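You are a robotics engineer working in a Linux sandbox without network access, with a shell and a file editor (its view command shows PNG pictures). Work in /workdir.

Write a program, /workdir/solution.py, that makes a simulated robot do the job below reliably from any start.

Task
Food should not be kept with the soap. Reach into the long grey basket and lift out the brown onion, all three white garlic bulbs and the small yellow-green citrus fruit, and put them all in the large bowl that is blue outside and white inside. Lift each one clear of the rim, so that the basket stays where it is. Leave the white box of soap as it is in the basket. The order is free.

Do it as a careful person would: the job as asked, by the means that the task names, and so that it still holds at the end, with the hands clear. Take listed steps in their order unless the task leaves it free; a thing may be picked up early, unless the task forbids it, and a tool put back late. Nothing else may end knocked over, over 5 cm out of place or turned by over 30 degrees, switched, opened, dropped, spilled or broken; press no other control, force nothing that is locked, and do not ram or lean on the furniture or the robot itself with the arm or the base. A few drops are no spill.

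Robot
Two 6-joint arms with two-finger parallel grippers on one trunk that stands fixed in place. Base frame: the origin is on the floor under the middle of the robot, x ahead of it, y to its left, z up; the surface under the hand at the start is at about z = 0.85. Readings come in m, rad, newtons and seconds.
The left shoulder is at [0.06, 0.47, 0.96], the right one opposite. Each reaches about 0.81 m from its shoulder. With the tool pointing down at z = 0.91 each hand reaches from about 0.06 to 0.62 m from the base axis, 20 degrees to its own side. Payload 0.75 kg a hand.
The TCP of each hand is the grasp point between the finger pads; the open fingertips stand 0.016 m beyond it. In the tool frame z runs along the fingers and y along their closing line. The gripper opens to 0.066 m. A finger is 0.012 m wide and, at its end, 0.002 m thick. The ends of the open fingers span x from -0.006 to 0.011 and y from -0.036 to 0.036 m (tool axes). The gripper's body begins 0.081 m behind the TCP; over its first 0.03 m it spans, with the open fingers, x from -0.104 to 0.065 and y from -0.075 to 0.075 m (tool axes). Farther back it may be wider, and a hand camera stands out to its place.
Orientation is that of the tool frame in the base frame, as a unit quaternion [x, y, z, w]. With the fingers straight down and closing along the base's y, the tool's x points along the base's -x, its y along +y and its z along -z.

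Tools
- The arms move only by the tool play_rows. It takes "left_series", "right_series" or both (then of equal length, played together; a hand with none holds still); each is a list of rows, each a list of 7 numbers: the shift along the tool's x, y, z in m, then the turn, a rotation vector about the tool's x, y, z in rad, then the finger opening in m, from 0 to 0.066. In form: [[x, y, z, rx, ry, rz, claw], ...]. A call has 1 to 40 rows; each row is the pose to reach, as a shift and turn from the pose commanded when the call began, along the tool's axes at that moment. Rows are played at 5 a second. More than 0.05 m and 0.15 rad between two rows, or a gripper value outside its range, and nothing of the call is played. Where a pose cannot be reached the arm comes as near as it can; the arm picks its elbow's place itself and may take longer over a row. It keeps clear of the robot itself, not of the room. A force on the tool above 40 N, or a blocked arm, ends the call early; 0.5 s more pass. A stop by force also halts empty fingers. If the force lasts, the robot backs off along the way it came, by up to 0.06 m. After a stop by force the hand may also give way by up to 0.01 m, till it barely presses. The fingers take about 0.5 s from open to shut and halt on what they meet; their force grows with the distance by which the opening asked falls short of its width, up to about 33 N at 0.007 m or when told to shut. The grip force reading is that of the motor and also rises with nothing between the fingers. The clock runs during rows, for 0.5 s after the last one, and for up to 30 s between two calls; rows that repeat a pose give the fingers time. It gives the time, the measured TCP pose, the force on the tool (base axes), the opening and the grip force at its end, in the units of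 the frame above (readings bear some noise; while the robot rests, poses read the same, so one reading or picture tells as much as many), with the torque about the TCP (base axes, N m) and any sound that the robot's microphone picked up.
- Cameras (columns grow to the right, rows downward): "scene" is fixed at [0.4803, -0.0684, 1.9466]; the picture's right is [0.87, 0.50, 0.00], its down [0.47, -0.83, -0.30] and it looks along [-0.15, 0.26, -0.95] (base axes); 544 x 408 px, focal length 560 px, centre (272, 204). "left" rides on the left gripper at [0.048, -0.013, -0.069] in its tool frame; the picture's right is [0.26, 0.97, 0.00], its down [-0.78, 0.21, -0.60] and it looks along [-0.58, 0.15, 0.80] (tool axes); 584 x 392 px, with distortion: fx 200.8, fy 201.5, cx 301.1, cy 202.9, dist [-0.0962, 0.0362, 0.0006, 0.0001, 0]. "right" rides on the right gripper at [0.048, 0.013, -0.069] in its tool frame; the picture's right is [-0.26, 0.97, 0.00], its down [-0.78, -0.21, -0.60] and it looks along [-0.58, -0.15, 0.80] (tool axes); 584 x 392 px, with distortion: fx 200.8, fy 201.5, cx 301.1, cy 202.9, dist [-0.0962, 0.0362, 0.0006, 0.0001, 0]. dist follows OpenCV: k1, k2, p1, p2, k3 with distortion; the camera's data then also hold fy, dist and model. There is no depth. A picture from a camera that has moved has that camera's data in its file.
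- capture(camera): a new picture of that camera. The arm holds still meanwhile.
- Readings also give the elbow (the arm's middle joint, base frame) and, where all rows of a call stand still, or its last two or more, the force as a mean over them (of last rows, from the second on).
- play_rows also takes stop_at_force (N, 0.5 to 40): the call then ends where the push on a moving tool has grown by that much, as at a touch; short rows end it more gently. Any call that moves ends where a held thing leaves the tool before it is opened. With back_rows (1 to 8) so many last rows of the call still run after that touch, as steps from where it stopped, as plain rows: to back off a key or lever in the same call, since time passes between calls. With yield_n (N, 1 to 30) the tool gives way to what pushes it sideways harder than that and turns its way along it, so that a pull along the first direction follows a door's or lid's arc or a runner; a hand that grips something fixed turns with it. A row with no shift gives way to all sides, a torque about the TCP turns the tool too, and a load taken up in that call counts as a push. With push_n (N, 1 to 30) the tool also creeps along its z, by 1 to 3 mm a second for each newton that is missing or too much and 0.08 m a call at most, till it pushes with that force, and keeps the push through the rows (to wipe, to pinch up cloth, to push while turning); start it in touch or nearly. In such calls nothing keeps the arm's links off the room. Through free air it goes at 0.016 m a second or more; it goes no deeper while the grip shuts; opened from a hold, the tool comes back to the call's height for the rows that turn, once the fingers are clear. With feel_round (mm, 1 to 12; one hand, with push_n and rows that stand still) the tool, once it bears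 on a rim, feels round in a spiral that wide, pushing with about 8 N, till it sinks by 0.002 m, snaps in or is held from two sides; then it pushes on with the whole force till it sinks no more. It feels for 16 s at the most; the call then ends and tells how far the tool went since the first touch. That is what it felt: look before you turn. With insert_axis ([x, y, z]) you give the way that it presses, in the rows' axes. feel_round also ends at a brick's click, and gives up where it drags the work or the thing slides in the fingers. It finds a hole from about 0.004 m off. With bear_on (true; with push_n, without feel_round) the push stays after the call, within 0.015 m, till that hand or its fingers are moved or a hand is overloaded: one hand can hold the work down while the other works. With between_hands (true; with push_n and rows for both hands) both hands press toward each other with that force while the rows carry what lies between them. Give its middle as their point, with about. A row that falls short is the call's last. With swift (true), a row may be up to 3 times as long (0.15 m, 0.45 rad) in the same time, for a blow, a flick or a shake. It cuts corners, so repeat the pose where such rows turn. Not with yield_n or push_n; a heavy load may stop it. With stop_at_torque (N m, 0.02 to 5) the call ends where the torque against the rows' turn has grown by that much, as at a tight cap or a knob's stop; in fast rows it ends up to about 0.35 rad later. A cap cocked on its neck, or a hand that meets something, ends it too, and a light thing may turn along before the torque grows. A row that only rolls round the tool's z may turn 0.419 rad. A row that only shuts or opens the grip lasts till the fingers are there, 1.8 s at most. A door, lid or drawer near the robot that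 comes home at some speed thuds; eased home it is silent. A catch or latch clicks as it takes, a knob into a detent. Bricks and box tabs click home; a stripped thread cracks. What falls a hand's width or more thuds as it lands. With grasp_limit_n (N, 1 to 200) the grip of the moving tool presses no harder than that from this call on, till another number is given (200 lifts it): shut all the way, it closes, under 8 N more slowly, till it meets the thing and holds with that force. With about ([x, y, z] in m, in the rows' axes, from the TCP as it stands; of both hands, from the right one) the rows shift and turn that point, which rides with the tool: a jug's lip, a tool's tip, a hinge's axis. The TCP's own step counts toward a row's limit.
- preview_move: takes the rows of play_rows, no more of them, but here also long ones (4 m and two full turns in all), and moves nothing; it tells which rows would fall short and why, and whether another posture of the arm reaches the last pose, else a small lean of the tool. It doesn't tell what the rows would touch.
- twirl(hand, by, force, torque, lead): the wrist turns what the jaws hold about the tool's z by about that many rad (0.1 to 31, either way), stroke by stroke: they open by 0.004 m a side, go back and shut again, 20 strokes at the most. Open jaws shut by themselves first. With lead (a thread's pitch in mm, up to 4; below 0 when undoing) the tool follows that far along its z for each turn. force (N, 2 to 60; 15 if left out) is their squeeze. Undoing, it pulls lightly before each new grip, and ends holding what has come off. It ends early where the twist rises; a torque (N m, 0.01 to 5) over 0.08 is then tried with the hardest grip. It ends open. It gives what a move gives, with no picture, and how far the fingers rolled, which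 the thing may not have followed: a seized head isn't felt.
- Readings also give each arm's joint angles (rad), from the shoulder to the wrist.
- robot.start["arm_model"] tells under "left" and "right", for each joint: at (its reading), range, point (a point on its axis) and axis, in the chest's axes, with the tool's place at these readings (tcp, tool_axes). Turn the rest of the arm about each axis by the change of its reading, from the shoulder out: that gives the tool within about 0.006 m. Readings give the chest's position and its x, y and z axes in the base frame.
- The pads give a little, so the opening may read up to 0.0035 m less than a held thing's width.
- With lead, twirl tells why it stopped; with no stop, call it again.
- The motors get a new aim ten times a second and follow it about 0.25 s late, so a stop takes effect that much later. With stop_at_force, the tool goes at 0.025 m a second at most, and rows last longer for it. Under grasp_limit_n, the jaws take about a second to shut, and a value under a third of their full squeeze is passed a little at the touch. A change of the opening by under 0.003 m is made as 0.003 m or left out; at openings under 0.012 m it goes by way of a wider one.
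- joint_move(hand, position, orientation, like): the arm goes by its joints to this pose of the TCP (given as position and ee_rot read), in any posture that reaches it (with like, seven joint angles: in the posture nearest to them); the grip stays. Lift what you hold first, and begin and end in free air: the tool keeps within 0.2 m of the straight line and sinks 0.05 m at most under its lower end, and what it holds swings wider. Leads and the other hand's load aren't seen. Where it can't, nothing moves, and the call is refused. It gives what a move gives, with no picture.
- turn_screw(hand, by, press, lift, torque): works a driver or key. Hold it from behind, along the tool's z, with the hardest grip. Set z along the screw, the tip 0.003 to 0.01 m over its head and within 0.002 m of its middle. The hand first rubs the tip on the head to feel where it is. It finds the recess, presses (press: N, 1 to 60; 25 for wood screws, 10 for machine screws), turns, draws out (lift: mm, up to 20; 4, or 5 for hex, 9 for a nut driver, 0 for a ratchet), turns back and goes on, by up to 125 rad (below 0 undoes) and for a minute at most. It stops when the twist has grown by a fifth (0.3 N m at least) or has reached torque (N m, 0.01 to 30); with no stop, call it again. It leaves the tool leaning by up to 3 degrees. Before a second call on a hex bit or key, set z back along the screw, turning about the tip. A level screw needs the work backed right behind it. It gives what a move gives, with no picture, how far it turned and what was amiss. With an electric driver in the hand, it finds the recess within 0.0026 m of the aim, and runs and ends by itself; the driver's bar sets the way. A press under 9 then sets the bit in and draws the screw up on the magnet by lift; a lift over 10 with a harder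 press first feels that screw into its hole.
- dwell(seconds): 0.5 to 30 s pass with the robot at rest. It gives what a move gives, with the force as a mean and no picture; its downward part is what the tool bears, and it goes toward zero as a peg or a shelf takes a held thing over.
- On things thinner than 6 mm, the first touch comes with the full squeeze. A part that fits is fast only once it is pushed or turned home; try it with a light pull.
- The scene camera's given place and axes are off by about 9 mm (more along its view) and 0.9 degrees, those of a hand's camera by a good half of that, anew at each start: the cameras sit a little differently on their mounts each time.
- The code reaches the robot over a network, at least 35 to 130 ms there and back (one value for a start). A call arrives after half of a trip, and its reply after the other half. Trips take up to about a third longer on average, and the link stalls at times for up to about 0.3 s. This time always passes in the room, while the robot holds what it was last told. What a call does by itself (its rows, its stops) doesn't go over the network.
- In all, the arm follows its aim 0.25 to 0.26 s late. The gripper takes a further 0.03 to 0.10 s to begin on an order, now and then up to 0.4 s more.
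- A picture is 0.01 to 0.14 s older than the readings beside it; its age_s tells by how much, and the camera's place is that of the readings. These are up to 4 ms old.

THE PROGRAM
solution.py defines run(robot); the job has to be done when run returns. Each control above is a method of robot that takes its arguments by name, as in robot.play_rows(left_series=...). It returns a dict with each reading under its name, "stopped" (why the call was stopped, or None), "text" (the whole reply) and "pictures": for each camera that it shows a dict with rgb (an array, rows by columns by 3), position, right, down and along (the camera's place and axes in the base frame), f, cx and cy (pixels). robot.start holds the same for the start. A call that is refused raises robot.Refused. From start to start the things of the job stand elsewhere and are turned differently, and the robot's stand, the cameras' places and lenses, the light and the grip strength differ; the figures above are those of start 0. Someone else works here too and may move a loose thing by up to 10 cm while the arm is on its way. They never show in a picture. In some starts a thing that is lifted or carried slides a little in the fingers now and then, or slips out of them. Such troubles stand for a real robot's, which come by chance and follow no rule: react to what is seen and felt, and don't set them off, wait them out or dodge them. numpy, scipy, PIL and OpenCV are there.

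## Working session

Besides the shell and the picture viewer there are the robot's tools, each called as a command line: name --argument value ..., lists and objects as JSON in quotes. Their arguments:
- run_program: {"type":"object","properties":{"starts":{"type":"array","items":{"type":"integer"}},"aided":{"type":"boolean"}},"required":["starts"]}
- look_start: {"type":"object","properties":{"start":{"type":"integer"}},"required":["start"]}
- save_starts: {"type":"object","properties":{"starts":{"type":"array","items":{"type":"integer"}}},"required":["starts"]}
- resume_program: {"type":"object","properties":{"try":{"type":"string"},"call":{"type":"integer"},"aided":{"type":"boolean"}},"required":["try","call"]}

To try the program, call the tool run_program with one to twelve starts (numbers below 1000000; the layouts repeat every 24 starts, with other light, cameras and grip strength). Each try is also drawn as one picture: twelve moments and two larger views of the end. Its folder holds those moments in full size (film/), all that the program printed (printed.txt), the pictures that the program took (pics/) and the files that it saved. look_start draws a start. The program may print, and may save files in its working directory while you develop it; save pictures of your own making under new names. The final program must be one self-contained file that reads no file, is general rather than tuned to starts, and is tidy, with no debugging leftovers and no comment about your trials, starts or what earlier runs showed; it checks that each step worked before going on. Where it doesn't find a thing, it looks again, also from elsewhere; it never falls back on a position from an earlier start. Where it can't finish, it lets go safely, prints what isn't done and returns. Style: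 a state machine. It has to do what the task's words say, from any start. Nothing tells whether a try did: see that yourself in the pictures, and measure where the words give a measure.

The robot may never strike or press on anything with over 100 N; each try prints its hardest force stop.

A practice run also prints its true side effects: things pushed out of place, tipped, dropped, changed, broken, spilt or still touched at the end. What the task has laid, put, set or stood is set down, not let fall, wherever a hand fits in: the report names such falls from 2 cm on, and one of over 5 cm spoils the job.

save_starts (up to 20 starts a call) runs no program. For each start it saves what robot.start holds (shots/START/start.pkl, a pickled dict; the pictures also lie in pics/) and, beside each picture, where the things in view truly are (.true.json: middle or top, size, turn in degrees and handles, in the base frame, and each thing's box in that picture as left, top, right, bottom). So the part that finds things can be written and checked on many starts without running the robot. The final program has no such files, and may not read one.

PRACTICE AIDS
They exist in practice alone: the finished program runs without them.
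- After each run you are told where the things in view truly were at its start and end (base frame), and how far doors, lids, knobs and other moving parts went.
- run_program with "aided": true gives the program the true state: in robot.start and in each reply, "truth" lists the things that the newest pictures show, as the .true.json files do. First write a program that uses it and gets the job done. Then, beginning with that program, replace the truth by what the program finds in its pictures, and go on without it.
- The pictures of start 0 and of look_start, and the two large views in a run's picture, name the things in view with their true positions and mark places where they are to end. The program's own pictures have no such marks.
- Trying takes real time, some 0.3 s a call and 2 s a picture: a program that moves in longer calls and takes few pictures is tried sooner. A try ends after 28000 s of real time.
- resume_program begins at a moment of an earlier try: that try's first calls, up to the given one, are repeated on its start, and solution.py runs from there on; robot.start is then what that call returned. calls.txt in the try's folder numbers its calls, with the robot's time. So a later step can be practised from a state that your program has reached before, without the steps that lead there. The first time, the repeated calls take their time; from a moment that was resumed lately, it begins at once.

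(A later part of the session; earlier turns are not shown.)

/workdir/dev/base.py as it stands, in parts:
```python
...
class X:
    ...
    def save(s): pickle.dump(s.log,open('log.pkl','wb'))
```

run_program --starts '[2012,2013,2014,2015,2016,2017,2018,2019,2020,2021,2022,2023]'

```text
start 2012: the program ran to its end; ended at 194 s after 158 calls; force stops 1, the hardest at 40 N; side effects: none; picture: runs/038_start2012/film.png
truly, at the start (base frame, m): onion middle [0.336, -0.088, 0.88], turned -93.0 degrees; serving bowl top [0.583, 0.008, 0.858], turned -105.0 degrees; garlic bulb middle [0.309, 0.139, 0.869], turned 1.0 degrees; garlic bulb middle [0.301, 0.068, 0.87], turned -92.0 degrees; garlic bulb middle [0.36, 0.097, 0.871], turned -40.0 degrees; calamansi middle [0.352, -0.021, 0.867], turned -90.0 degrees; grey basket middle [0.33, 0.009, 0.885], turned -90.0 degrees; laundry soap box middle [0.295, -0.031, 0.884], turned -90.0 degrees; serving bowl middle [0.583, 0.008, 0.9], turned -105.0 degrees
truly, at the end (base frame, m): onion middle [0.577, 0.046, 0.887], turned -39.0 degrees; serving bowl top [0.583, 0.008, 0.858], turned -104.0 degrees; garlic bulb middle [0.588, 0.004, 0.877], turned 10.0 degrees; garlic bulb middle [0.623, -0.013, 0.875], turned -128.0 degrees; garlic bulb middle [0.584, -0.034, 0.876], turned -61.0 degrees; calamansi middle [0.612, 0.027, 0.871], turned -54.0 degrees; grey basket middle [0.331, 0.013, 0.885], turned -90.0 degrees
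truly, parts that move: right pan cupboard door turns from 0 (shut) to 90 (open) degrees: 0 at the start, 0 to 0 on the way, 0 at the end
Done: the onion, the three garlic bulbs and the citrus fruit are in the bowl.

start 2013: the program ran to its end; ended at 189 s after 147 calls; force stops 0; side effects: none; picture: runs/038_start2013/film.png
truly, at the start (base frame, m): onion middle [0.336, 0.009, 0.88], turned -93.0 degrees; serving bowl top [0.615, 0.085, 0.858], turned 154.0 degrees; garlic bulb middle [0.309, 0.236, 0.869], turned 1.0 degrees; garlic bulb middle [0.301, 0.165, 0.87], turned -92.0 degrees; garlic bulb middle [0.36, 0.194, 0.871], turned -40.0 degrees; calamansi middle [0.352, 0.076, 0.867], turned -90.0 degrees; grey basket middle [0.33, 0.106, 0.885], turned -90.0 degrees; laundry soap box middle [0.295, 0.066, 0.884], turned -90.0 degrees; serving bowl middle [0.615, 0.085, 0.9], turned 154.0 degrees
truly, at the end (base frame, m): onion middle [0.586, 0.111, 0.885], turned 84.0 degrees; serving bowl top [0.615, 0.085, 0.858], turned 154.0 degrees; garlic bulb middle [0.632, 0.04, 0.875], turned -132.0 degrees; garlic bulb middle [0.607, 0.068, 0.874], turned -104.0 degrees; garlic bulb middle [0.637, 0.118, 0.875], turned -84.0 degrees; calamansi middle [0.637, 0.086, 0.871], turned -121.0 degrees; grey basket middle [0.33, 0.102, 0.885], turned -90.0 degrees; laundry soap box middle [0.295, 0.063, 0.884], turned -90.0 degrees
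Done: the onion, the three garlic bulbs and the citrus fruit are in the bowl.

start 2014: the program ran to its end; ended at 191 s after 157 calls; force stops 0; side effects: none; picture: runs/038_start2014/film.png
truly, at the start (base frame, m): onion middle [0.336, -0.158, 0.88], turned -93.0 degrees; serving bowl top [0.623, 0.005, 0.858], turned 16.0 degrees; garlic bulb middle [0.309, 0.069, 0.869], turned 1.0 degrees; garlic bulb middle [0.301, -0.002, 0.87], turned -92.0 degrees; garlic bulb middle [0.36, 0.027, 0.871], turned -40.0 degrees; calamansi middle [0.352, -0.092, 0.867], turned -90.0 degrees; grey basket middle [0.33, -0.061, 0.885], turned -90.0 degrees; laundry soap box middle [0.295, -0.101, 0.884], turned -90.0 degrees; serving bowl middle [0.623, 0.005, 0.9], turned 16.0 degrees
truly, at the end (base frame, m): onion middle [0.619, 0.043, 0.885], turned 163.0 degrees; serving bowl top [0.624, 0.003, 0.858], turned 15.0 degrees; garlic bulb middle [0.619, -0.015, 0.878], turned 58.0 degrees; garlic bulb middle [0.645, -0.037, 0.875], turned -114.0 degrees; garlic bulb middle [0.662, -0.006, 0.875], turned -75.0 degrees; calamansi middle [0.662, 0.029, 0.871], turned -106.0 degrees; grey basket middle [0.33, -0.061, 0.885], turned -90.0 degrees; laundry soap box middle [0.295, -0.101, 0.884], turned -90.0 degrees
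Done: the onion, the three garlic bulbs and the citrus fruit are in the bowl.

start 2015: the program ran to its end; ended at 187 s after 147 calls; force stops 0; side effects: none; picture: runs/038_start2015/film.png
truly, at the start (base frame, m): onion middle [0.373, 0.003, 0.88], turned -93.0 degrees; serving bowl top [0.653, 0.064, 0.858], turned 90.0 degrees; garlic bulb middle [0.346, 0.23, 0.869], turned 1.0 degrees; garlic bulb middle [0.338, 0.159, 0.87], turned -92.0 degrees; garlic bulb middle [0.397, 0.188, 0.871], turned -40.0 degrees; calamansi middle [0.389, 0.07, 0.867], turned -90.0 degrees; grey basket middle [0.367, 0.1, 0.885], turned -90.0 degrees; laundry soap box middle [0.332, 0.06, 0.884], turned -90.0 degrees
truly, at the end (base frame, m): onion middle [0.629, 0.102, 0.881], turned -110.0 degrees; serving bowl top [0.653, 0.064, 0.858], turned 90.0 degrees; garlic bulb middle [0.654, 0.058, 0.874], turned 66.0 degrees; garlic bulb middle [0.669, 0.023, 0.875], turned -100.0 degrees; garlic bulb middle [0.687, 0.086, 0.877], turned -49.0 degrees; calamansi middle [0.698, 0.054, 0.871], turned -50.0 degrees; grey basket middle [0.367, 0.1, 0.885], turned -90.0 degrees
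truly, parts that move: food waste caddy lid turns from 0 (shut) to 108 (open) degrees: -0 at the start, -0 to -0 on the way, -0 at the end
Done: the onion, the three garlic bulbs and the citrus fruit are in the bowl.

start 2016: the program ran to its end; ended at 184 s after 147 calls; force stops 0; side effects: none; picture: runs/038_start2016/film.png
truly, at the start (base frame, m): onion middle [0.336, 0.083, 0.88], turned -93.0 degrees; serving bowl top [0.617, 0.211, 0.858], turned 79.0 degrees; garlic bulb middle [0.309, 0.31, 0.869], turned 1.0 degrees; garlic bulb middle [0.301, 0.239, 0.87], turned -92.0 degrees; garlic bulb middle [0.36, 0.268, 0.871], turned -40.0 degrees; calamansi middle [0.352, 0.15, 0.867], turned -90.0 degrees; grey basket middle [0.33, 0.18, 0.885], turned -90.0 degrees; laundry soap box middle [0.295, 0.14, 0.884], turned -90.0 degrees; serving bowl middle [0.617, 0.211, 0.9], turned 79.0 degrees
truly, at the end (base frame, m): onion middle [0.596, 0.179, 0.885], turned -29.0 degrees; serving bowl top [0.617, 0.211, 0.858], turned 79.0 degrees; garlic bulb middle [0.598, 0.245, 0.873], turned 16.0 degrees; garlic bulb middle [0.63, 0.223, 0.874], turned -113.0 degrees; garlic bulb middle [0.643, 0.183, 0.875], turned -103.0 degrees; calamansi middle [0.577, 0.216, 0.871], turned -119.0 degrees; grey basket middle [0.33, 0.18, 0.885], turned -90.0 degrees; laundry soap box middle [0.294, 0.141, 0.884], turned -92.0 degrees
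truly, parts that move: food waste caddy lid turns from 0 (shut) to 108 (open) degrees: -0 at the start, -0 to -0 on the way, -0 at the end; food waste caddy handle turns from -94 (shut) to 94 (open) degrees: -94 at the start, -94 to -94 on the way, -94 at the end
Done: the onion, the three garlic bulbs and the citrus fruit are in the bowl.

start 2017: the program ran to its end; ended at 186 s after 147 calls; force stops 0; side effects: none; picture: runs/038_start2017/film.png
truly, at the start (base frame, m): onion middle [0.336, 0.07, 0.88], turned -93.0 degrees; serving bowl top [0.601, 0.107, 0.858], turned -26.0 degrees; garlic bulb middle [0.309, 0.297, 0.869], turned 1.0 degrees; garlic bulb middle [0.301, 0.226, 0.87], turned -92.0 degrees; garlic bulb middle [0.36, 0.255, 0.871], turned -40.0 degrees; calamansi middle [0.352, 0.137, 0.867], turned -90.0 degrees; grey basket middle [0.33, 0.167, 0.885], turned -90.0 degrees; laundry soap box middle [0.295, 0.127, 0.884], turned -90.0 degrees; serving bowl middle [0.601, 0.107, 0.9], turned -26.0 degrees
truly, at the end (base frame, m): onion middle [0.619, 0.142, 0.885], turned -177.0 degrees; serving bowl top [0.601, 0.107, 0.858], turned -26.0 degrees; garlic bulb middle [0.642, 0.1, 0.873], turned -63.0 degrees; garlic bulb middle [0.611, 0.076, 0.874], turned -145.0 degrees; garlic bulb middle [0.565, 0.092, 0.875], turned -40.0 degrees; calamansi middle [0.589, 0.117, 0.871], turned -120.0 degrees; grey basket middle [0.33, 0.167, 0.885], turned -90.0 degrees; laundry soap box middle [0.295, 0.127, 0.884], turned -90.0 degrees
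truly, parts that move: food waste caddy lid turns from 0 (shut) to 108 (open) degrees: -0 at the start, -0 to -0 on the way, -0 at the end; food waste caddy handle turns from -94 (shut) to 94 (open) degrees: -94 at the start, -94 to -94 on the way, -94 at the end
Done: the onion, the three garlic bulbs and the citrus fruit are in the bowl.

start 2018: the program ran to its end; ended at 181 s after 147 calls; force stops 0; side effects: none; picture: runs/038_start2018/film.png
truly, at the start (base frame, m): onion middle [0.39, 0.053, 0.88], turned -93.0 degrees; serving bowl top [0.618, 0.086, 0.858], turned -12.0 degrees; garlic bulb middle [0.363, 0.28, 0.869], turned 1.0 degrees; garlic bulb middle [0.355, 0.209, 0.87], turned -92.0 degrees; garlic bulb middle [0.414, 0.238, 0.871], turned -40.0 degrees; calamansi middle [0.406, 0.12, 0.867], turned -90.0 degrees; grey basket middle [0.384, 0.15, 0.885], turned -90.0 degrees; laundry soap box middle [0.349, 0.11, 0.884], turned -90.0 degrees
truly, at the end (base frame, m): onion middle [0.591, 0.112, 0.885], turned -104.0 degrees; serving bowl top [0.618, 0.086, 0.858], turned -12.0 degrees; garlic bulb middle [0.591, 0.058, 0.874], turned 102.0 degrees; garlic bulb middle [0.624, 0.082, 0.875], turned -113.0 degrees; garlic bulb middle [0.646, 0.05, 0.877], turned -101.0 degrees; calamansi middle [0.657, 0.087, 0.871], turned -137.0 degrees; grey basket middle [0.384, 0.15, 0.885], turned -90.0 degrees; laundry soap box middle [0.348, 0.111, 0.884], turned -91.0 degrees
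Done: the onion, the three garlic bulbs and the citrus fruit are in the bowl.

start 2019: the program ran to its end; ended at 186 s after 147 calls; force stops 0; side effects: none; picture: runs/038_start2019/film.png
truly, at the start (base frame, m): onion middle [0.356, 0.003, 0.88], turned -93.0 degrees; serving bowl top [0.589, 0.067, 0.858], turned 97.0 degrees; garlic bulb middle [0.329, 0.23, 0.869], turned 1.0 degrees; garlic bulb middle [0.321, 0.159, 0.87], turned -92.0 degrees; garlic bulb middle [0.38, 0.188, 0.871], turned -40.0 degrees; calamansi middle [0.372, 0.07, 0.867], turned -90.0 degrees; grey basket middle [0.35, 0.1, 0.885], turned -90.0 degrees; laundry soap box middle [0.315, 0.06, 0.884], turned -90.0 degrees; serving bowl middle [0.589, 0.067, 0.9], turned 97.0 degrees
truly, at the end (base frame, m): onion middle [0.566, 0.092, 0.885], turned -115.0 degrees; serving bowl top [0.589, 0.067, 0.858], turned 97.0 degrees; garlic bulb middle [0.614, 0.096, 0.873], turned 65.0 degrees; garlic bulb middle [0.624, 0.038, 0.875], turned -118.0 degrees; garlic bulb middle [0.569, 0.046, 0.875], turned -65.0 degrees; calamansi middle [0.598, 0.066, 0.871], turned -115.0 degrees; grey basket middle [0.35, 0.1, 0.885], turned -90.0 degrees; laundry soap box middle [0.315, 0.06, 0.884], turned -90.0 degrees
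truly, parts that move: right pan cupboard door turns from 0 (shut) to 90 (open) degrees: 0 at the start, 0 to 0 on the way, 0 at the end; left pan cupboard door turns from 0 (shut) to 90 (open) degrees: 0 at the start, 0 to 0 on the way, 0 at the end
Done: the onion, the three garlic bulbs and the citrus fruit are in the bowl.

start 2020: the program ran to its end; ended at 190 s after 149 calls; force stops 2, the hardest at 40 N; side effects: none; picture: runs/038_start2020/film.png
truly, at the start (base frame, m): onion middle [0.336, -0.098, 0.88], turned -93.0 degrees; serving bowl top [0.635, 0.062, 0.858], turned -142.0 degrees; garlic bulb middle [0.309, 0.129, 0.869], turned 1.0 degrees; garlic bulb middle [0.301, 0.058, 0.87], turned -92.0 degrees; garlic bulb middle [0.36, 0.087, 0.871], turned -40.0 degrees; calamansi middle [0.352, -0.031, 0.867], turned -90.0 degrees; grey basket middle [0.33, -0.001, 0.885], turned -90.0 degrees; laundry soap box middle [0.295, -0.041, 0.884], turned -90.0 degrees
truly, at the end (base frame, m): onion middle [0.671, 0.032, 0.887], turned 53.0 degrees; serving bowl top [0.635, 0.062, 0.858], turned -142.0 degrees; garlic bulb middle [0.627, 0.074, 0.876], turned -126.0 degrees; garlic bulb middle [0.634, 0.036, 0.875], turned -98.0 degrees; garlic bulb middle [0.664, 0.095, 0.878], turned -93.0 degrees; calamansi middle [0.667, 0.062, 0.871], turned -106.0 degrees; grey basket middle [0.33, -0.002, 0.885], turned -90.0 degrees
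truly, parts that move: right pan cupboard door turns from 0 (shut) to 90 (open) degrees: 0 at the start, 0 to 0 on the way, 0 at the end
Done: the onion, the three garlic bulbs and the citrus fruit are in the bowl.

start 2021: the program ran to its end; ended at 182 s after 154 calls; force stops 1, the hardest at 40 N; side effects: none; picture: runs/038_start2021/film.png
truly, at the start (base frame, m): onion middle [0.336, 0.046, 0.88], turned -93.0 degrees; serving bowl top [0.683, 0.121, 0.858], turned -87.0 degrees; garlic bulb middle [0.309, 0.273, 0.869], turned 1.0 degrees; garlic bulb middle [0.301, 0.202, 0.87], turned -92.0 degrees; garlic bulb middle [0.36, 0.231, 0.871], turned -40.0 degrees; calamansi middle [0.352, 0.113, 0.867], turned -90.0 degrees; grey basket middle [0.33, 0.143, 0.885], turned -90.0 degrees; laundry soap box middle [0.295, 0.103, 0.884], turned -90.0 degrees
truly, at the end (base frame, m): onion middle [0.68, 0.162, 0.888], turned -99.0 degrees; serving bowl top [0.683, 0.121, 0.858], turned -87.0 degrees; garlic bulb middle [0.677, 0.109, 0.877], turned 51.0 degrees; garlic bulb middle [0.699, 0.081, 0.874], turned -78.0 degrees; garlic bulb middle [0.722, 0.135, 0.875], turned -50.0 degrees; calamansi middle [0.725, 0.105, 0.871], turned -81.0 degrees; grey basket middle [0.33, 0.143, 0.885], turned -90.0 degrees; laundry soap box middle [0.293, 0.106, 0.884], turned -92.0 degrees
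truly, parts that move: food waste caddy lid turns from 0 (shut) to 108 (open) degrees: -0 at the start, -0 to -0 on the way, -0 at the end; food waste caddy handle turns from -94 (shut) to 94 (open) degrees: -94 at the start, -94 to -94 on the way, -94 at the end
Done: the onion, the three garlic bulbs and the citrus fruit are in the bowl.

start 2022: the program ran to its end; ended at 183 s after 148 calls; force stops 0; side effects: onion was let fall 2 cm into its place; picture: runs/038_start2022/film.png
truly, at the start (base frame, m): onion middle [0.4, 0.053, 0.88], turned -93.0 degrees; serving bowl top [0.655, 0.036, 0.858], turned -117.0 degrees; garlic bulb middle [0.373, 0.28, 0.869], turned 1.0 degrees; garlic bulb middle [0.365, 0.209, 0.87], turned -92.0 degrees; garlic bulb middle [0.424, 0.238, 0.871], turned -40.0 degrees; calamansi middle [0.416, 0.12, 0.867], turned -90.0 degrees; grey basket middle [0.394, 0.15, 0.885], turned -90.0 degrees; laundry soap box middle [0.359, 0.11, 0.884], turned -90.0 degrees
truly, at the end (base frame, m): onion middle [0.638, 0.019, 0.888], turned -153.0 degrees; serving bowl top [0.655, 0.036, 0.858], turned -118.0 degrees; garlic bulb middle [0.618, 0.053, 0.873], turned 36.0 degrees; garlic bulb middle [0.693, 0.014, 0.875], turned -115.0 degrees; garlic bulb middle [0.684, 0.05, 0.877], turned -59.0 degrees; calamansi middle [0.663, -0.009, 0.871], turned -60.0 degrees; grey basket middle [0.394, 0.15, 0.885], turned -90.0 degrees; laundry soap box middle [0.359, 0.111, 0.884], turned -91.0 degrees
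Done: the onion, the three garlic bulbs and the citrus fruit are in the bowl.

start 2023: the program ran to its end; ended at 186 s after 148 calls; force stops 0; side effects: none; picture: runs/038_start2023/film.png
truly, at the start (base frame, m): onion middle [0.386, -0.083, 0.88], turned -93.0 degrees; serving bowl top [0.682, 0.095, 0.858], turned 78.0 degrees; garlic bulb middle [0.359, 0.144, 0.869], turned 1.0 degrees; garlic bulb middle [0.351, 0.073, 0.87], turned -92.0 degrees; garlic bulb middle [0.41, 0.102, 0.871], turned -40.0 degrees; calamansi middle [0.402, -0.016, 0.867], turned -90.0 degrees; grey basket middle [0.38, 0.014, 0.885], turned -90.0 degrees; laundry soap box middle [0.345, -0.026, 0.884], turned -90.0 degrees
truly, at the end (base frame, m): onion middle [0.672, 0.102, 0.885], turned 95.0 degrees; serving bowl top [0.682, 0.095, 0.858], turned 78.0 degrees; garlic bulb middle [0.715, 0.125, 0.873], turned 93.0 degrees; garlic bulb middle [0.718, 0.086, 0.874], turned -95.0 degrees; garlic bulb middle [0.668, 0.058, 0.878], turned -80.0 degrees; calamansi middle [0.703, 0.056, 0.871], turned -4.0 degrees; grey basket middle [0.38, 0.014, 0.885], turned -90.0 degrees
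truly, parts that move: food waste caddy lid turns from 0 (shut) to 108 (open) degrees: -0 at the start, -0 to -0 on the way, -0 at the end; right pan cupboard door turns from 0 (shut) to 90 (open) degrees: 0 at the start, 0 to 0 on the way, 0 at the end
Done: the onion, the three garlic bulbs and the citrus fruit are in the bowl.
```

run_program --starts '[2024,2025,2026,2027,2028,2029,2030,2031,2032,2033,2034,2035]'

```text
start 2024: the program ran to its end; ended at 176 s after 147 calls; force stops 0; side effects: none; picture: runs/039_start2024/film.png
truly, at the start (base frame, m): onion middle [0.336, -0.046, 0.88], turned -93.0 degrees; serving bowl top [0.611, 0.15, 0.858], turned 28.0 degrees; garlic bulb middle [0.309, 0.181, 0.869], turned 1.0 degrees; garlic bulb middle [0.301, 0.11, 0.87], turned -92.0 degrees; garlic bulb middle [0.36, 0.139, 0.871], turned -40.0 degrees; calamansi middle [0.352, 0.021, 0.867], turned -90.0 degrees; grey basket middle [0.33, 0.051, 0.885], turned -90.0 degrees; laundry soap box middle [0.295, 0.011, 0.884], turned -90.0 degrees; serving bowl middle [0.611, 0.15, 0.9], turned 28.0 degrees
truly, at the end (base frame, m): onion middle [0.613, 0.109, 0.885], turned 29.0 degrees; serving bowl top [0.611, 0.15, 0.858], turned 28.0 degrees; garlic bulb middle [0.626, 0.187, 0.873], turned 7.0 degrees; garlic bulb middle [0.641, 0.147, 0.874], turned -107.0 degrees; garlic bulb middle [0.576, 0.135, 0.875], turned -47.0 degrees; calamansi middle [0.601, 0.158, 0.871], turned -108.0 degrees; grey basket middle [0.33, 0.051, 0.885], turned -90.0 degrees
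truly, parts that move: food waste caddy lid turns from 0 (shut) to 108 (open) degrees: -0 at the start, -0 to -0 on the way, -0 at the end
Done: the onion, the three garlic bulbs and the citrus fruit are in the bowl.

start 2025: the program ran to its end; ended at 187 s after 157 calls; force stops 0; side effects: none; picture: runs/039_start2025/film.png
truly, at the start (base frame, m): onion middle [0.336, -0.016, 0.88], turned -93.0 degrees; serving bowl top [0.618, 0.011, 0.858], turned 15.0 degrees; garlic bulb middle [0.309, 0.211, 0.869], turned 1.0 degrees; garlic bulb middle [0.301, 0.14, 0.87], turned -92.0 degrees; garlic bulb middle [0.36, 0.169, 0.871], turned -40.0 degrees; calamansi middle [0.352, 0.051, 0.867], turned -90.0 degrees; grey basket middle [0.33, 0.081, 0.885], turned -90.0 degrees; laundry soap box middle [0.295, 0.041, 0.884], turned -90.0 degrees
truly, at the end (base frame, m): onion middle [0.593, 0.033, 0.885], turned 125.0 degrees; serving bowl top [0.618, 0.011, 0.858], turned 15.0 degrees; garlic bulb middle [0.645, 0.044, 0.874], turned 67.0 degrees; garlic bulb middle [0.616, -0.007, 0.875], turned -119.0 degrees; garlic bulb middle [0.643, -0.033, 0.881], turned -52.0 degrees; calamansi middle [0.66, -0.003, 0.871], turned -124.0 degrees; grey basket middle [0.33, 0.081, 0.885], turned -90.0 degrees
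Done: the onion, the three garlic bulbs and the citrus fruit are in the bowl.

start 2026: the program ran to its end; ended at 190 s after 152 calls; force stops 1, the hardest at 40 N; side effects: none; picture: runs/039_start2026/film.png
truly, at the start (base frame, m): onion middle [0.386, -0.031, 0.88], turned -93.0 degrees; serving bowl top [0.708, 0.15, 0.858], turned 168.0 degrees; garlic bulb middle [0.359, 0.196, 0.869], turned 1.0 degrees; garlic bulb middle [0.351, 0.125, 0.87], turned -92.0 degrees; garlic bulb middle [0.41, 0.154, 0.871], turned -40.0 degrees; calamansi middle [0.402, 0.036, 0.867], turned -90.0 degrees; grey basket middle [0.38, 0.066, 0.885], turned -90.0 degrees; laundry soap box middle [0.345, 0.026, 0.884], turned -90.0 degrees
truly, at the end (base frame, m): onion middle [0.701, 0.161, 0.888], turned -90.0 degrees; serving bowl top [0.708, 0.15, 0.858], turned 168.0 degrees; garlic bulb middle [0.74, 0.185, 0.878], turned -65.0 degrees; garlic bulb middle [0.74, 0.148, 0.875], turned -114.0 degrees; garlic bulb middle [0.703, 0.113, 0.875], turned -44.0 degrees; calamansi middle [0.737, 0.115, 0.871], turned -81.0 degrees; grey basket middle [0.38, 0.064, 0.885], turned -90.0 degrees
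truly, parts that move: food waste caddy lid turns from 0 (shut) to 108 (open) degrees: -0 at the start, -0 to -0 on the way, -0 at the end; food waste caddy handle turns from -94 (shut) to 94 (open) degrees: -94 at the start, -94 to -94 on the way, -94 at the end; right pan cupboard door turns from 0 (shut) to 90 (open) degrees: 0 at the start, 0 to 0 on the way, 0 at the end; left pan cupboard door turns from 0 (shut) to 90 (open) degrees: 0 at the start, 0 to 0 on the way, 0 at the end
Done: the onion, the three garlic bulbs and the citrus fruit are in the bowl.

start 2027: the program ran to its end; ended at 174 s after 147 calls; force stops 0; side effects: none; picture: runs/039_start2027/film.png
truly, at the start (base frame, m): onion middle [0.476, 0.003, 0.88], turned -93.0 degrees; serving bowl top [0.713, 0.117, 0.858], turned -97.0 degrees; garlic bulb middle [0.449, 0.23, 0.869], turned 1.0 degrees; garlic bulb middle [0.441, 0.159, 0.87], turned -92.0 degrees; garlic bulb middle [0.5, 0.188, 0.871], turned -40.0 degrees; calamansi middle [0.492, 0.07, 0.867], turned -90.0 degrees; grey basket middle [0.47, 0.1, 0.885], turned -90.0 degrees; laundry soap box middle [0.435, 0.06, 0.884], turned -90.0 degrees
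truly, at the end (base frame, m): onion middle [0.725, 0.149, 0.887], turned -98.0 degrees; serving bowl top [0.713, 0.117, 0.858], turned -98.0 degrees; garlic bulb middle [0.762, 0.129, 0.877], turned 103.0 degrees; garlic bulb middle [0.721, 0.105, 0.875], turned -125.0 degrees; garlic bulb middle [0.695, 0.075, 0.871], turned -92.0 degrees; calamansi middle [0.751, 0.092, 0.871], turned -100.0 degrees; grey basket middle [0.47, 0.1, 0.885], turned -90.0 degrees
truly, parts that move: food waste caddy lid turns from 0 (shut) to 108 (open) degrees: -0 at the start, -0 to -0 on the way, -0 at the end; food waste caddy handle turns from -94 (shut) to 94 (open) degrees: -94 at the start, -94 to -94 on the way, -94 at the end; right pan cupboard door turns from 0 (shut) to 90 (open) degrees: 0 at the start, 0 to 0 on the way, 0 at the end; left pan cupboard door turns from 0 (shut) to 90 (open) degrees: 0 at the start, 0 to 0 on the way, 0 at the end
Done: the onion, the three garlic bulbs and the citrus fruit are in the bowl.

start 2028: the program ran to its end; ended at 193 s after 149 calls; force stops 2, the hardest at 40 N; side effects: none; picture: runs/039_start2028/film.png
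truly, at the start (base frame, m): onion middle [0.407, 0.053, 0.88], turned -93.0 degrees; serving bowl top [0.665, 0.038, 0.858], turned -101.0 degrees; garlic bulb middle [0.38, 0.28, 0.869], turned 1.0 degrees; garlic bulb middle [0.372, 0.209, 0.87], turned -92.0 degrees; garlic bulb middle [0.431, 0.238, 0.871], turned -40.0 degrees; calamansi middle [0.423, 0.12, 0.867], turned -90.0 degrees; grey basket middle [0.401, 0.15, 0.885], turned -90.0 degrees; laundry soap box middle [0.366, 0.11, 0.884], turned -90.0 degrees
truly, at the end (base frame, m): onion middle [0.652, 0.049, 0.879], turned -160.0 degrees; serving bowl top [0.665, 0.038, 0.858], turned -101.0 degrees; garlic bulb middle [0.617, 0.037, 0.88], turned 129.0 degrees; garlic bulb middle [0.699, 0.012, 0.874], turned -99.0 degrees; garlic bulb middle [0.702, 0.054, 0.876], turned -52.0 degrees; calamansi middle [0.659, -0.012, 0.873], turned -8.0 degrees; grey basket middle [0.401, 0.149, 0.885], turned -90.0 degrees; laundry soap box middle [0.365, 0.111, 0.884], turned -92.0 degrees
Done: the onion, the three garlic bulbs and the citrus fruit are in the bowl.

start 2029: the program ran to its end; ended at 186 s after 149 calls; force stops 2, the hardest at 40 N; side effects: none; picture: runs/039_start2029/film.png
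truly, at the start (base frame, m): onion middle [0.336, -0.033, 0.88], turned -93.0 degrees; serving bowl top [0.632, 0.094, 0.858], turned 139.0 degrees; garlic bulb middle [0.309, 0.194, 0.869], turned 1.0 degrees; garlic bulb middle [0.301, 0.123, 0.87], turned -92.0 degrees; garlic bulb middle [0.36, 0.152, 0.871], turned -40.0 degrees; calamansi middle [0.352, 0.034, 0.867], turned -90.0 degrees; grey basket middle [0.33, 0.064, 0.885], turned -90.0 degrees; laundry soap box middle [0.295, 0.024, 0.884], turned -90.0 degrees; serving bowl middle [0.632, 0.094, 0.9], turned 139.0 degrees
truly, at the end (base frame, m): onion middle [0.595, 0.087, 0.884], turned -70.0 degrees; serving bowl top [0.632, 0.094, 0.858], turned 139.0 degrees; garlic bulb middle [0.663, 0.132, 0.876], turned 69.0 degrees; garlic bulb middle [0.641, 0.089, 0.875], turned -108.0 degrees; garlic bulb middle [0.666, 0.061, 0.878], turned -100.0 degrees; calamansi middle [0.673, 0.096, 0.871], turned -144.0 degrees; grey basket middle [0.33, 0.064, 0.885], turned -90.0 degrees
Done: the onion, the three garlic bulbs and the citrus fruit are in the bowl.

start 2030: the program ran to its end; ended at 194 s after 153 calls; force stops 2, the hardest at 40 N; side effects: none; picture: runs/039_start2030/film.png
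truly, at the start (base frame, m): onion middle [0.436, 0.012, 0.88], turned -93.0 degrees; serving bowl top [0.679, 0.061, 0.858], turned 18.0 degrees; garlic bulb middle [0.409, 0.239, 0.869], turned 1.0 degrees; garlic bulb middle [0.401, 0.168, 0.87], turned -92.0 degrees; garlic bulb middle [0.46, 0.197, 0.871], turned -40.0 degrees; calamansi middle [0.452, 0.079, 0.867], turned -90.0 degrees; grey basket middle [0.43, 0.109, 0.885], turned -90.0 degrees; laundry soap box middle [0.395, 0.069, 0.884], turned -90.0 degrees
truly, at the end (base frame, m): onion middle [0.676, 0.062, 0.889], turned -105.0 degrees; serving bowl top [0.679, 0.061, 0.858], turned 18.0 degrees; garlic bulb middle [0.64, 0.075, 0.873], turned 46.0 degrees; garlic bulb middle [0.681, 0.018, 0.874], turned -106.0 degrees; garlic bulb middle [0.719, 0.077, 0.876], turned -48.0 degrees; calamansi middle [0.715, 0.035, 0.871], turned -126.0 degrees; grey basket middle [0.43, 0.109, 0.885], turned -90.0 degrees; laundry soap box middle [0.395, 0.069, 0.884], turned -91.0 degrees
truly, parts that move: right pan cupboard door turns from 0 (shut) to 90 (open) degrees: 0 at the start, 0 to 0 on the way, 0 at the end; left pan cupboard door turns from 0 (shut) to 90 (open) degrees: 0 at the start, 0 to 0 on the way, 0 at the end
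Done: the onion, the three garlic bulbs and the citrus fruit are in the bowl.

start 2031: the program ran to its end; ended at 186 s after 151 calls; force stops 3, the hardest at 40 N; side effects: none; picture: runs/039_start2031/film.png
truly, at the start (base frame, m): onion middle [0.484, 0.003, 0.88], turned -93.0 degrees; serving bowl top [0.719, 0.167, 0.858], turned -91.0 degrees; garlic bulb middle [0.457, 0.23, 0.869], turned 1.0 degrees; garlic bulb middle [0.449, 0.159, 0.87], turned -92.0 degrees; garlic bulb middle [0.508, 0.188, 0.871], turned -40.0 degrees; calamansi middle [0.5, 0.07, 0.867], turned -90.0 degrees; grey basket middle [0.478, 0.1, 0.885], turned -90.0 degrees; laundry soap box middle [0.443, 0.06, 0.884], turned -90.0 degrees
truly, at the end (base frame, m): onion middle [0.678, 0.182, 0.882], turned -141.0 degrees; serving bowl top [0.719, 0.167, 0.858], turned -91.0 degrees; garlic bulb middle [0.748, 0.201, 0.877], turned -98.0 degrees; garlic bulb middle [0.763, 0.17, 0.875], turned -94.0 degrees; garlic bulb middle [0.716, 0.141, 0.877], turned -68.0 degrees; calamansi middle [0.74, 0.119, 0.877], turned 26.0 degrees; grey basket middle [0.479, 0.098, 0.885], turned -90.0 degrees
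truly, parts that move: food waste caddy lid turns from 0 (shut) to 108 (open) degrees: -0 at the start, -0 to -0 on the way, -0 at the end; food waste caddy handle turns from -94 (shut) to 94 (open) degrees: -94 at the start, -94 to -94 on the way, -94 at the end; right pan cupboard door turns from 0 (shut) to 90 (open) degrees: 0 at the start, 0 to 0 on the way, 0 at the end; left pan cupboard door turns from 0 (shut) to 90 (open) degrees: 0 at the start, 0 to 0 on the way, 0 at the end
Done: the onion, the three garlic bulbs and the citrus fruit are in the bowl.

start 2032: the program ran to its end; ended at 188 s after 147 calls; force stops 0; side effects: none; picture: runs/039_start2032/film.png
truly, at the start (base frame, m): onion middle [0.336, 0.102, 0.88], turned -93.0 degrees; serving bowl top [0.601, 0.127, 0.858], turned 164.0 degrees; garlic bulb middle [0.309, 0.329, 0.869], turned 1.0 degrees; garlic bulb middle [0.301, 0.258, 0.87], turned -92.0 degrees; garlic bulb middle [0.36, 0.287, 0.871], turned -40.0 degrees; calamansi middle [0.352, 0.169, 0.867], turned -90.0 degrees; grey basket middle [0.33, 0.199, 0.885], turned -90.0 degrees; laundry soap box middle [0.295, 0.159, 0.884], turned -90.0 degrees
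truly, at the end (base frame, m): onion middle [0.606, 0.171, 0.89], turned -153.0 degrees; serving bowl top [0.601, 0.127, 0.858], turned 164.0 degrees; garlic bulb middle [0.636, 0.137, 0.873], turned -61.0 degrees; garlic bulb middle [0.611, 0.107, 0.874], turned -123.0 degrees; garlic bulb middle [0.564, 0.113, 0.875], turned -29.0 degrees; calamansi middle [0.583, 0.143, 0.871], turned -112.0 degrees; grey basket middle [0.33, 0.199, 0.885], turned -90.0 degrees; laundry soap box middle [0.295, 0.159, 0.884], turned -90.0 degrees
truly, parts that move: food waste caddy lid turns from 0 (shut) to 108 (open) degrees: -0 at the start, -0 to -0 on the way, -0 at the end
Done: the onion, the three garlic bulbs and the citrus fruit are in the bowl.

start 2033: the program ran to its end; ended at 189 s after 147 calls; force stops 0; side effects: none; picture: runs/039_start2033/film.png
truly, at the start (base frame, m): onion middle [0.336, -0.054, 0.88], turned -93.0 degrees; serving bowl top [0.618, 0.093, 0.858], turned -143.0 degrees; garlic bulb middle [0.309, 0.173, 0.869], turned 1.0 degrees; garlic bulb middle [0.301, 0.102, 0.87], turned -92.0 degrees; garlic bulb middle [0.36, 0.131, 0.871], turned -40.0 degrees; calamansi middle [0.352, 0.013, 0.867], turned -90.0 degrees; grey basket middle [0.33, 0.043, 0.885], turned -90.0 degrees; laundry soap box middle [0.295, 0.003, 0.884], turned -90.0 degrees; serving bowl middle [0.618, 0.093, 0.9], turned -143.0 degrees
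truly, at the end (base frame, m): onion middle [0.62, 0.132, 0.885], turned -142.0 degrees; serving bowl top [0.618, 0.093, 0.858], turned -143.0 degrees; garlic bulb middle [0.659, 0.101, 0.874], turned -65.0 degrees; garlic bulb middle [0.594, 0.088, 0.874], turned -110.0 degrees; garlic bulb middle [0.653, 0.061, 0.878], turned -71.0 degrees; calamansi middle [0.628, 0.086, 0.871], turned -139.0 degrees; grey basket middle [0.33, 0.043, 0.885], turned -90.0 degrees
truly, parts that move: right pan cupboard door turns from 0 (shut) to 90 (open) degrees: 0 at the start, 0 to 0 on the way, 0 at the end
Done: the onion, the three garlic bulbs and the citrus fruit are in the bowl.

start 2034: the program ran to its end; ended at 194 s after 162 calls; force stops 3, the hardest at 40 N; side effects: none; picture: runs/039_start2034/film.png
truly, at the start (base frame, m): onion middle [0.336, -0.116, 0.88], turned -93.0 degrees; serving bowl top [0.611, 0.001, 0.858], turned 159.0 degrees; garlic bulb middle [0.309, 0.111, 0.869], turned 1.0 degrees; garlic bulb middle [0.301, 0.04, 0.87], turned -92.0 degrees; garlic bulb middle [0.36, 0.069, 0.871], turned -40.0 degrees; calamansi middle [0.352, -0.05, 0.867], turned -90.0 degrees; grey basket middle [0.33, -0.019, 0.885], turned -90.0 degrees; laundry soap box middle [0.295, -0.059, 0.884], turned -90.0 degrees; serving bowl middle [0.611, 0.001, 0.9], turned 159.0 degrees
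truly, at the end (base frame, m): onion middle [0.606, 0.031, 0.885], turned 178.0 degrees; serving bowl top [0.611, 0.001, 0.858], turned 159.0 degrees; garlic bulb middle [0.594, -0.02, 0.875], turned -136.0 degrees; garlic bulb middle [0.62, -0.043, 0.875], turned -155.0 degrees; garlic bulb middle [0.652, -0.005, 0.878], turned -82.0 degrees; calamansi middle [0.645, 0.03, 0.871], turned -73.0 degrees; grey basket middle [0.33, -0.019, 0.885], turned -90.0 degrees; laundry soap box middle [0.295, -0.059, 0.884], turned -90.0 degrees
Done: the onion, the three garlic bulbs and the citrus fruit are in the bowl.

start 2035: the program ran to its end; ended at 192 s after 155 calls; force stops 7, the hardest at 40 N; side effects: none; picture: runs/039_start2035/film.png
truly, at the start (base frame, m): onion middle [0.336, -0.033, 0.88], turned -93.0 degrees; serving bowl top [0.658, 0.091, 0.858], turned -105.0 degrees; garlic bulb middle [0.309, 0.194, 0.869], turned 1.0 degrees; garlic bulb middle [0.301, 0.123, 0.87], turned -92.0 degrees; garlic bulb middle [0.36, 0.152, 0.871], turned -40.0 degrees; calamansi middle [0.352, 0.033, 0.867], turned -90.0 degrees; grey basket middle [0.33, 0.064, 0.885], turned -90.0 degrees; laundry soap box middle [0.295, 0.024, 0.884], turned -90.0 degrees; serving bowl middle [0.658, 0.091, 0.9], turned -105.0 degrees
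truly, at the end (base frame, m): onion middle [0.699, 0.051, 0.898], turned -131.0 degrees; serving bowl top [0.658, 0.091, 0.858], turned -105.0 degrees; garlic bulb middle [0.67, 0.1, 0.873], turned 76.0 degrees; garlic bulb middle [0.669, 0.062, 0.874], turned -99.0 degrees; garlic bulb middle [0.701, 0.113, 0.879], turned -85.0 degrees; calamansi middle [0.701, 0.081, 0.871], turned -107.0 degrees; grey basket middle [0.33, 0.064, 0.885], turned -90.0 degrees
Done: the onion, the three garlic bulbs and the citrus fruit are in the bowl.
```

```bash
cd /workdir && python3 - <<'E'
import glob
from PIL import Image, ImageDraw
rs=sorted(glob.glob('runs/038_*')+glob.glob('runs/039_*'))
print(sorted(glob.glob(rs[0]+'/film/*'))[-4:])
W=Image.new('RGB',(4*400,6*300))
for i,r in enumerate(rs):
    p=sorted(glob.glob(r+'/pics/*_scene.png'))[-1]
    im=Image.open(p).convert('RGB').resize((400,300),Image.LANCZOS); ImageDraw.Draw(im).text((4,4),r[-4:],fill='yellow')
    W.paste(im,((i%4)*400,(i//4)*300))
W.save('view/ends_final.png')
E
cat dev/stops.py | head -30; ls runs/039_start2035; grep -c . runs/039_start2035/printed.txt; cat runs/03[89]*/printed.txt | sort | uniq -c; grep -v "play_rows$\|capture$\|dwell$\|joint_move$" runs/039_start2035/calls.txt | head -12
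```

```text
['runs/038_start2012/film/08_135s.png', 'runs/038_start2012/film/09_159s.png', 'runs/038_start2012/film/10_183s.png', 'runs/038_start2012/film/11_194s.png']
import pickle,sys,numpy as np
np.set_printoptions(precision=3,suppress=True,linewidth=200)
for d in sys.argv[1:]:
    D=pickle.load(open(f'runs/{d}/log.pkl','rb')); M=D['moves']
    for i,m in enumerate(M):
        if m['stopped']:
            s='left' if 'left' in m['stopped'] else 'right'
            for k in (i-1,i):
                n=M[k]; print(d[4:] if k<i else '   stop',k,n['name'][:4],n['state'],np.delete(n[s+'_joint angles'],2),np.array(n[s+'_position']),np.array(n[s+'_ft_force']),'%.1f'%n['time_s'],m['stopped'][:30] if k==i else '')
calls.txt
film
film.png
pics
printed.txt
solution.py
1
     24 Done: the onion, the three garlic bulbs and the citrus fruit are in the bowl.
```

View /workdir/view/ends_final.png

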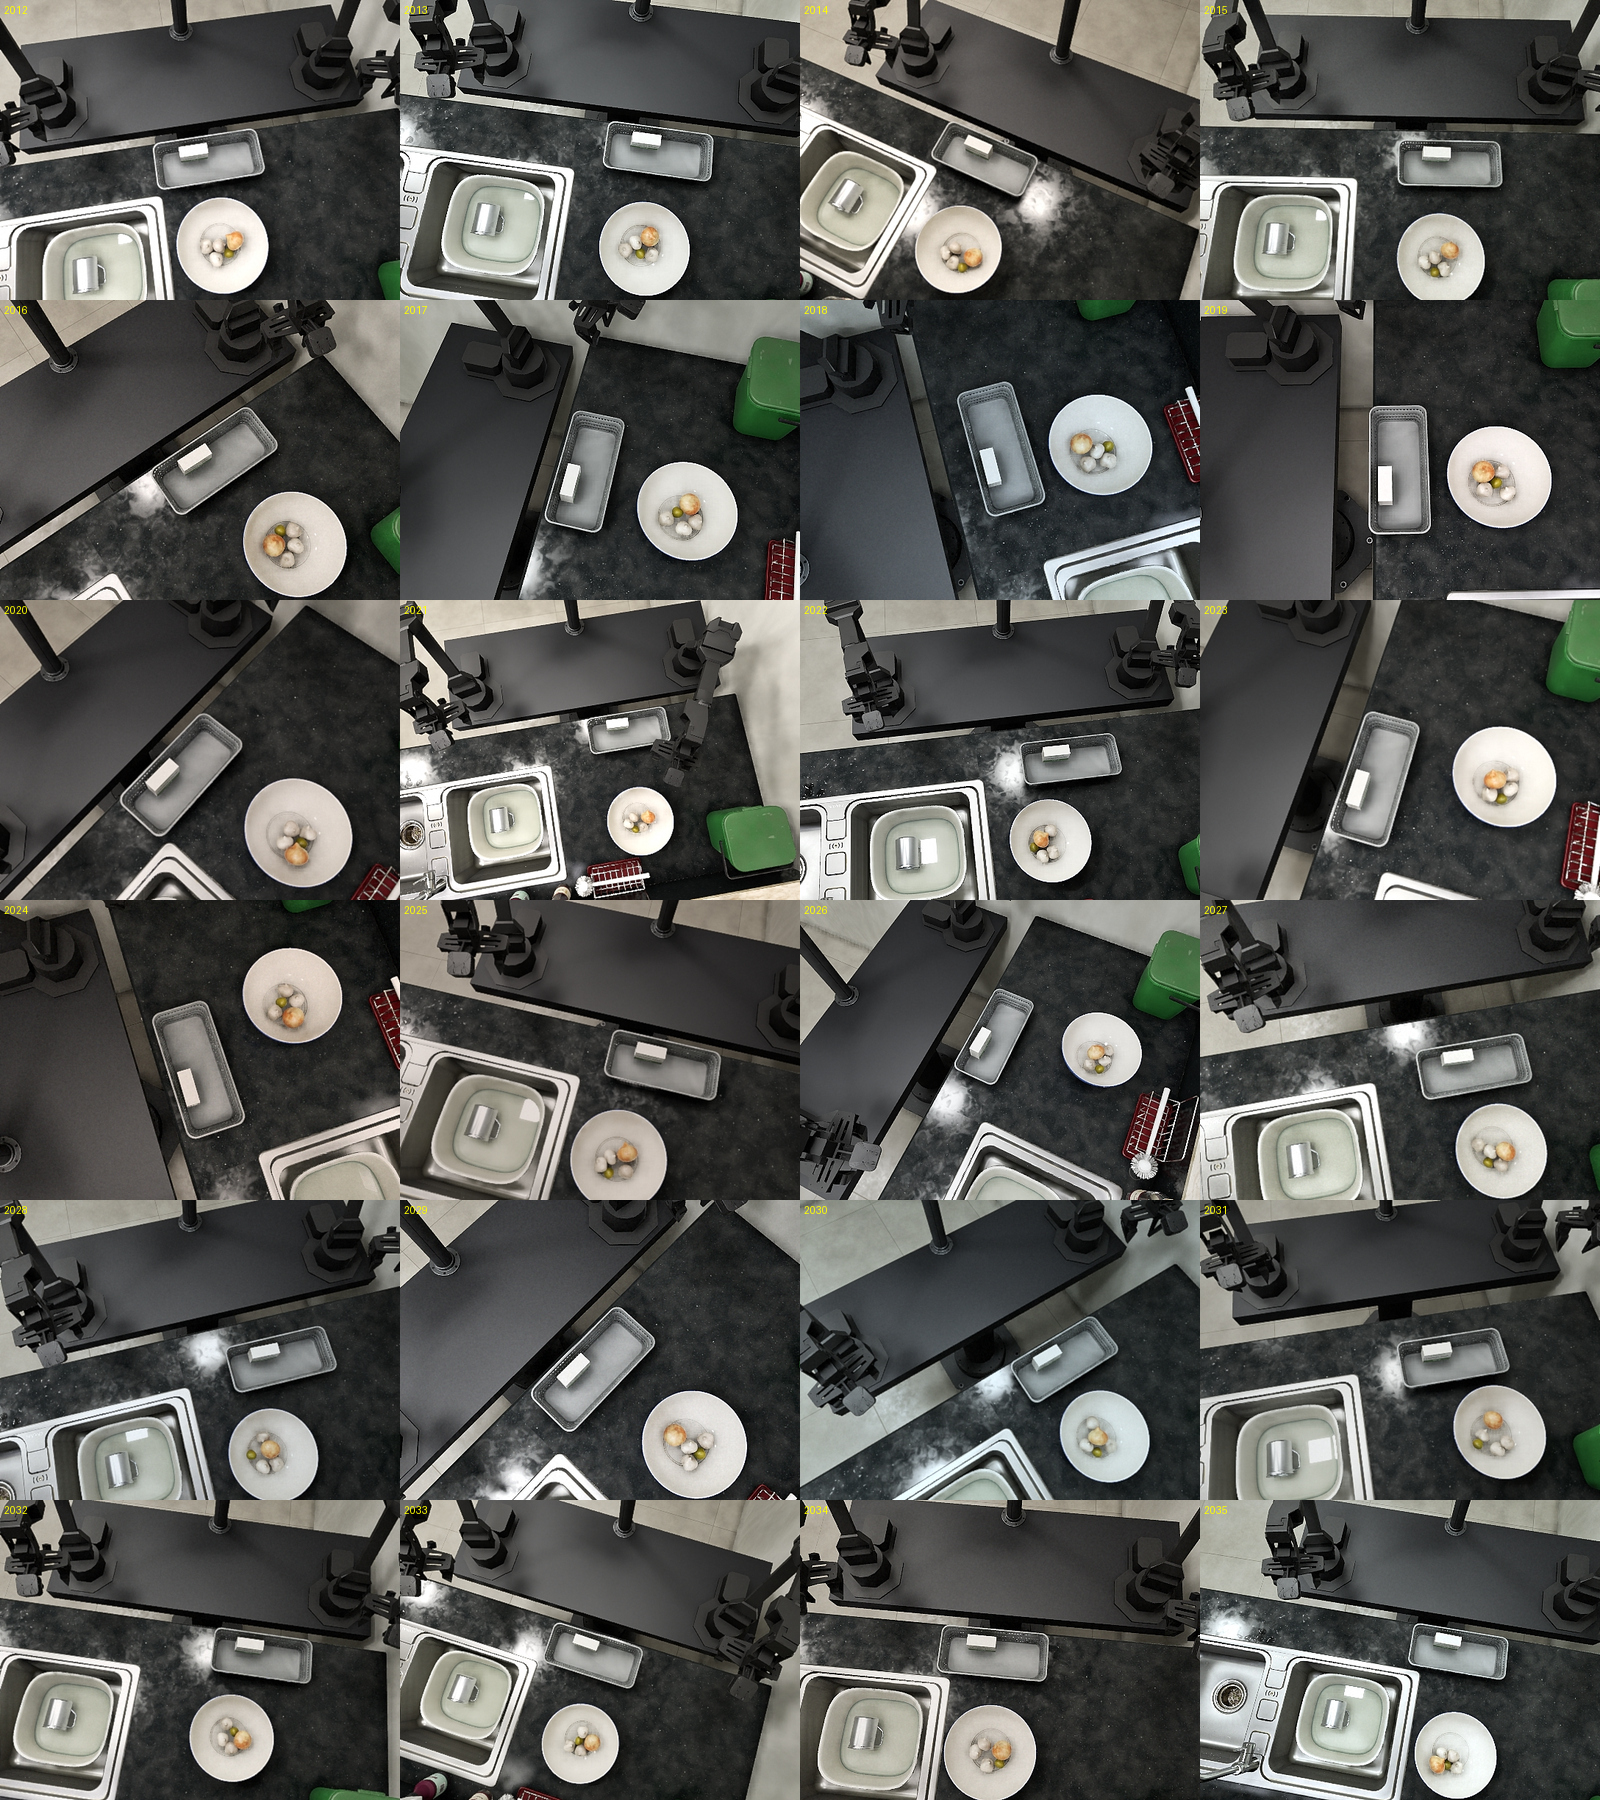

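```bash
cd /workdir && cmp solution.py runs/039_start2035/solution.py && cmp solution.py runs/038_start2012/solution.py && echo same; tail -7 runs/038_start2021/calls.txt; cp $(ls runs/038_start2021/film/11_*) view/last2021.png; grep -n "^import\|^from" solution.py; grep -ci "debug\|truth\|pickle\|open(" solution.py
```

```text
same
148 174.7 s capture
149 177.3 s joint_move
150 178.4 s dwell
151 178.4 s capture
152 178.6 s capture
153 180.6 s joint_move
154 181.6 s dwell
6:import copy
7:from collections import Counter, namedtuple
9:import cv2
10:import numpy as np
11:from scipy import ndimage
12:from scipy.spatial.transform import Rotation
0
```

View /workdir/view/last2021.png

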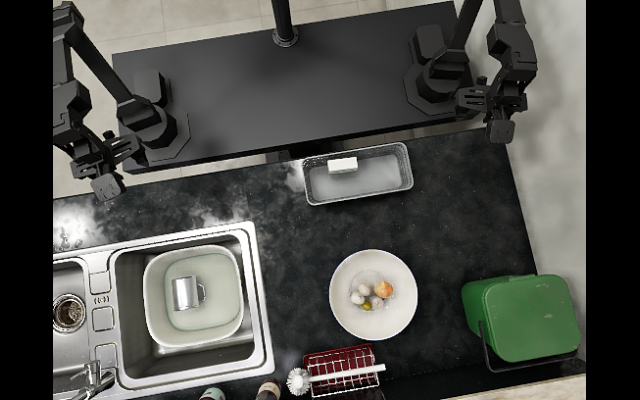

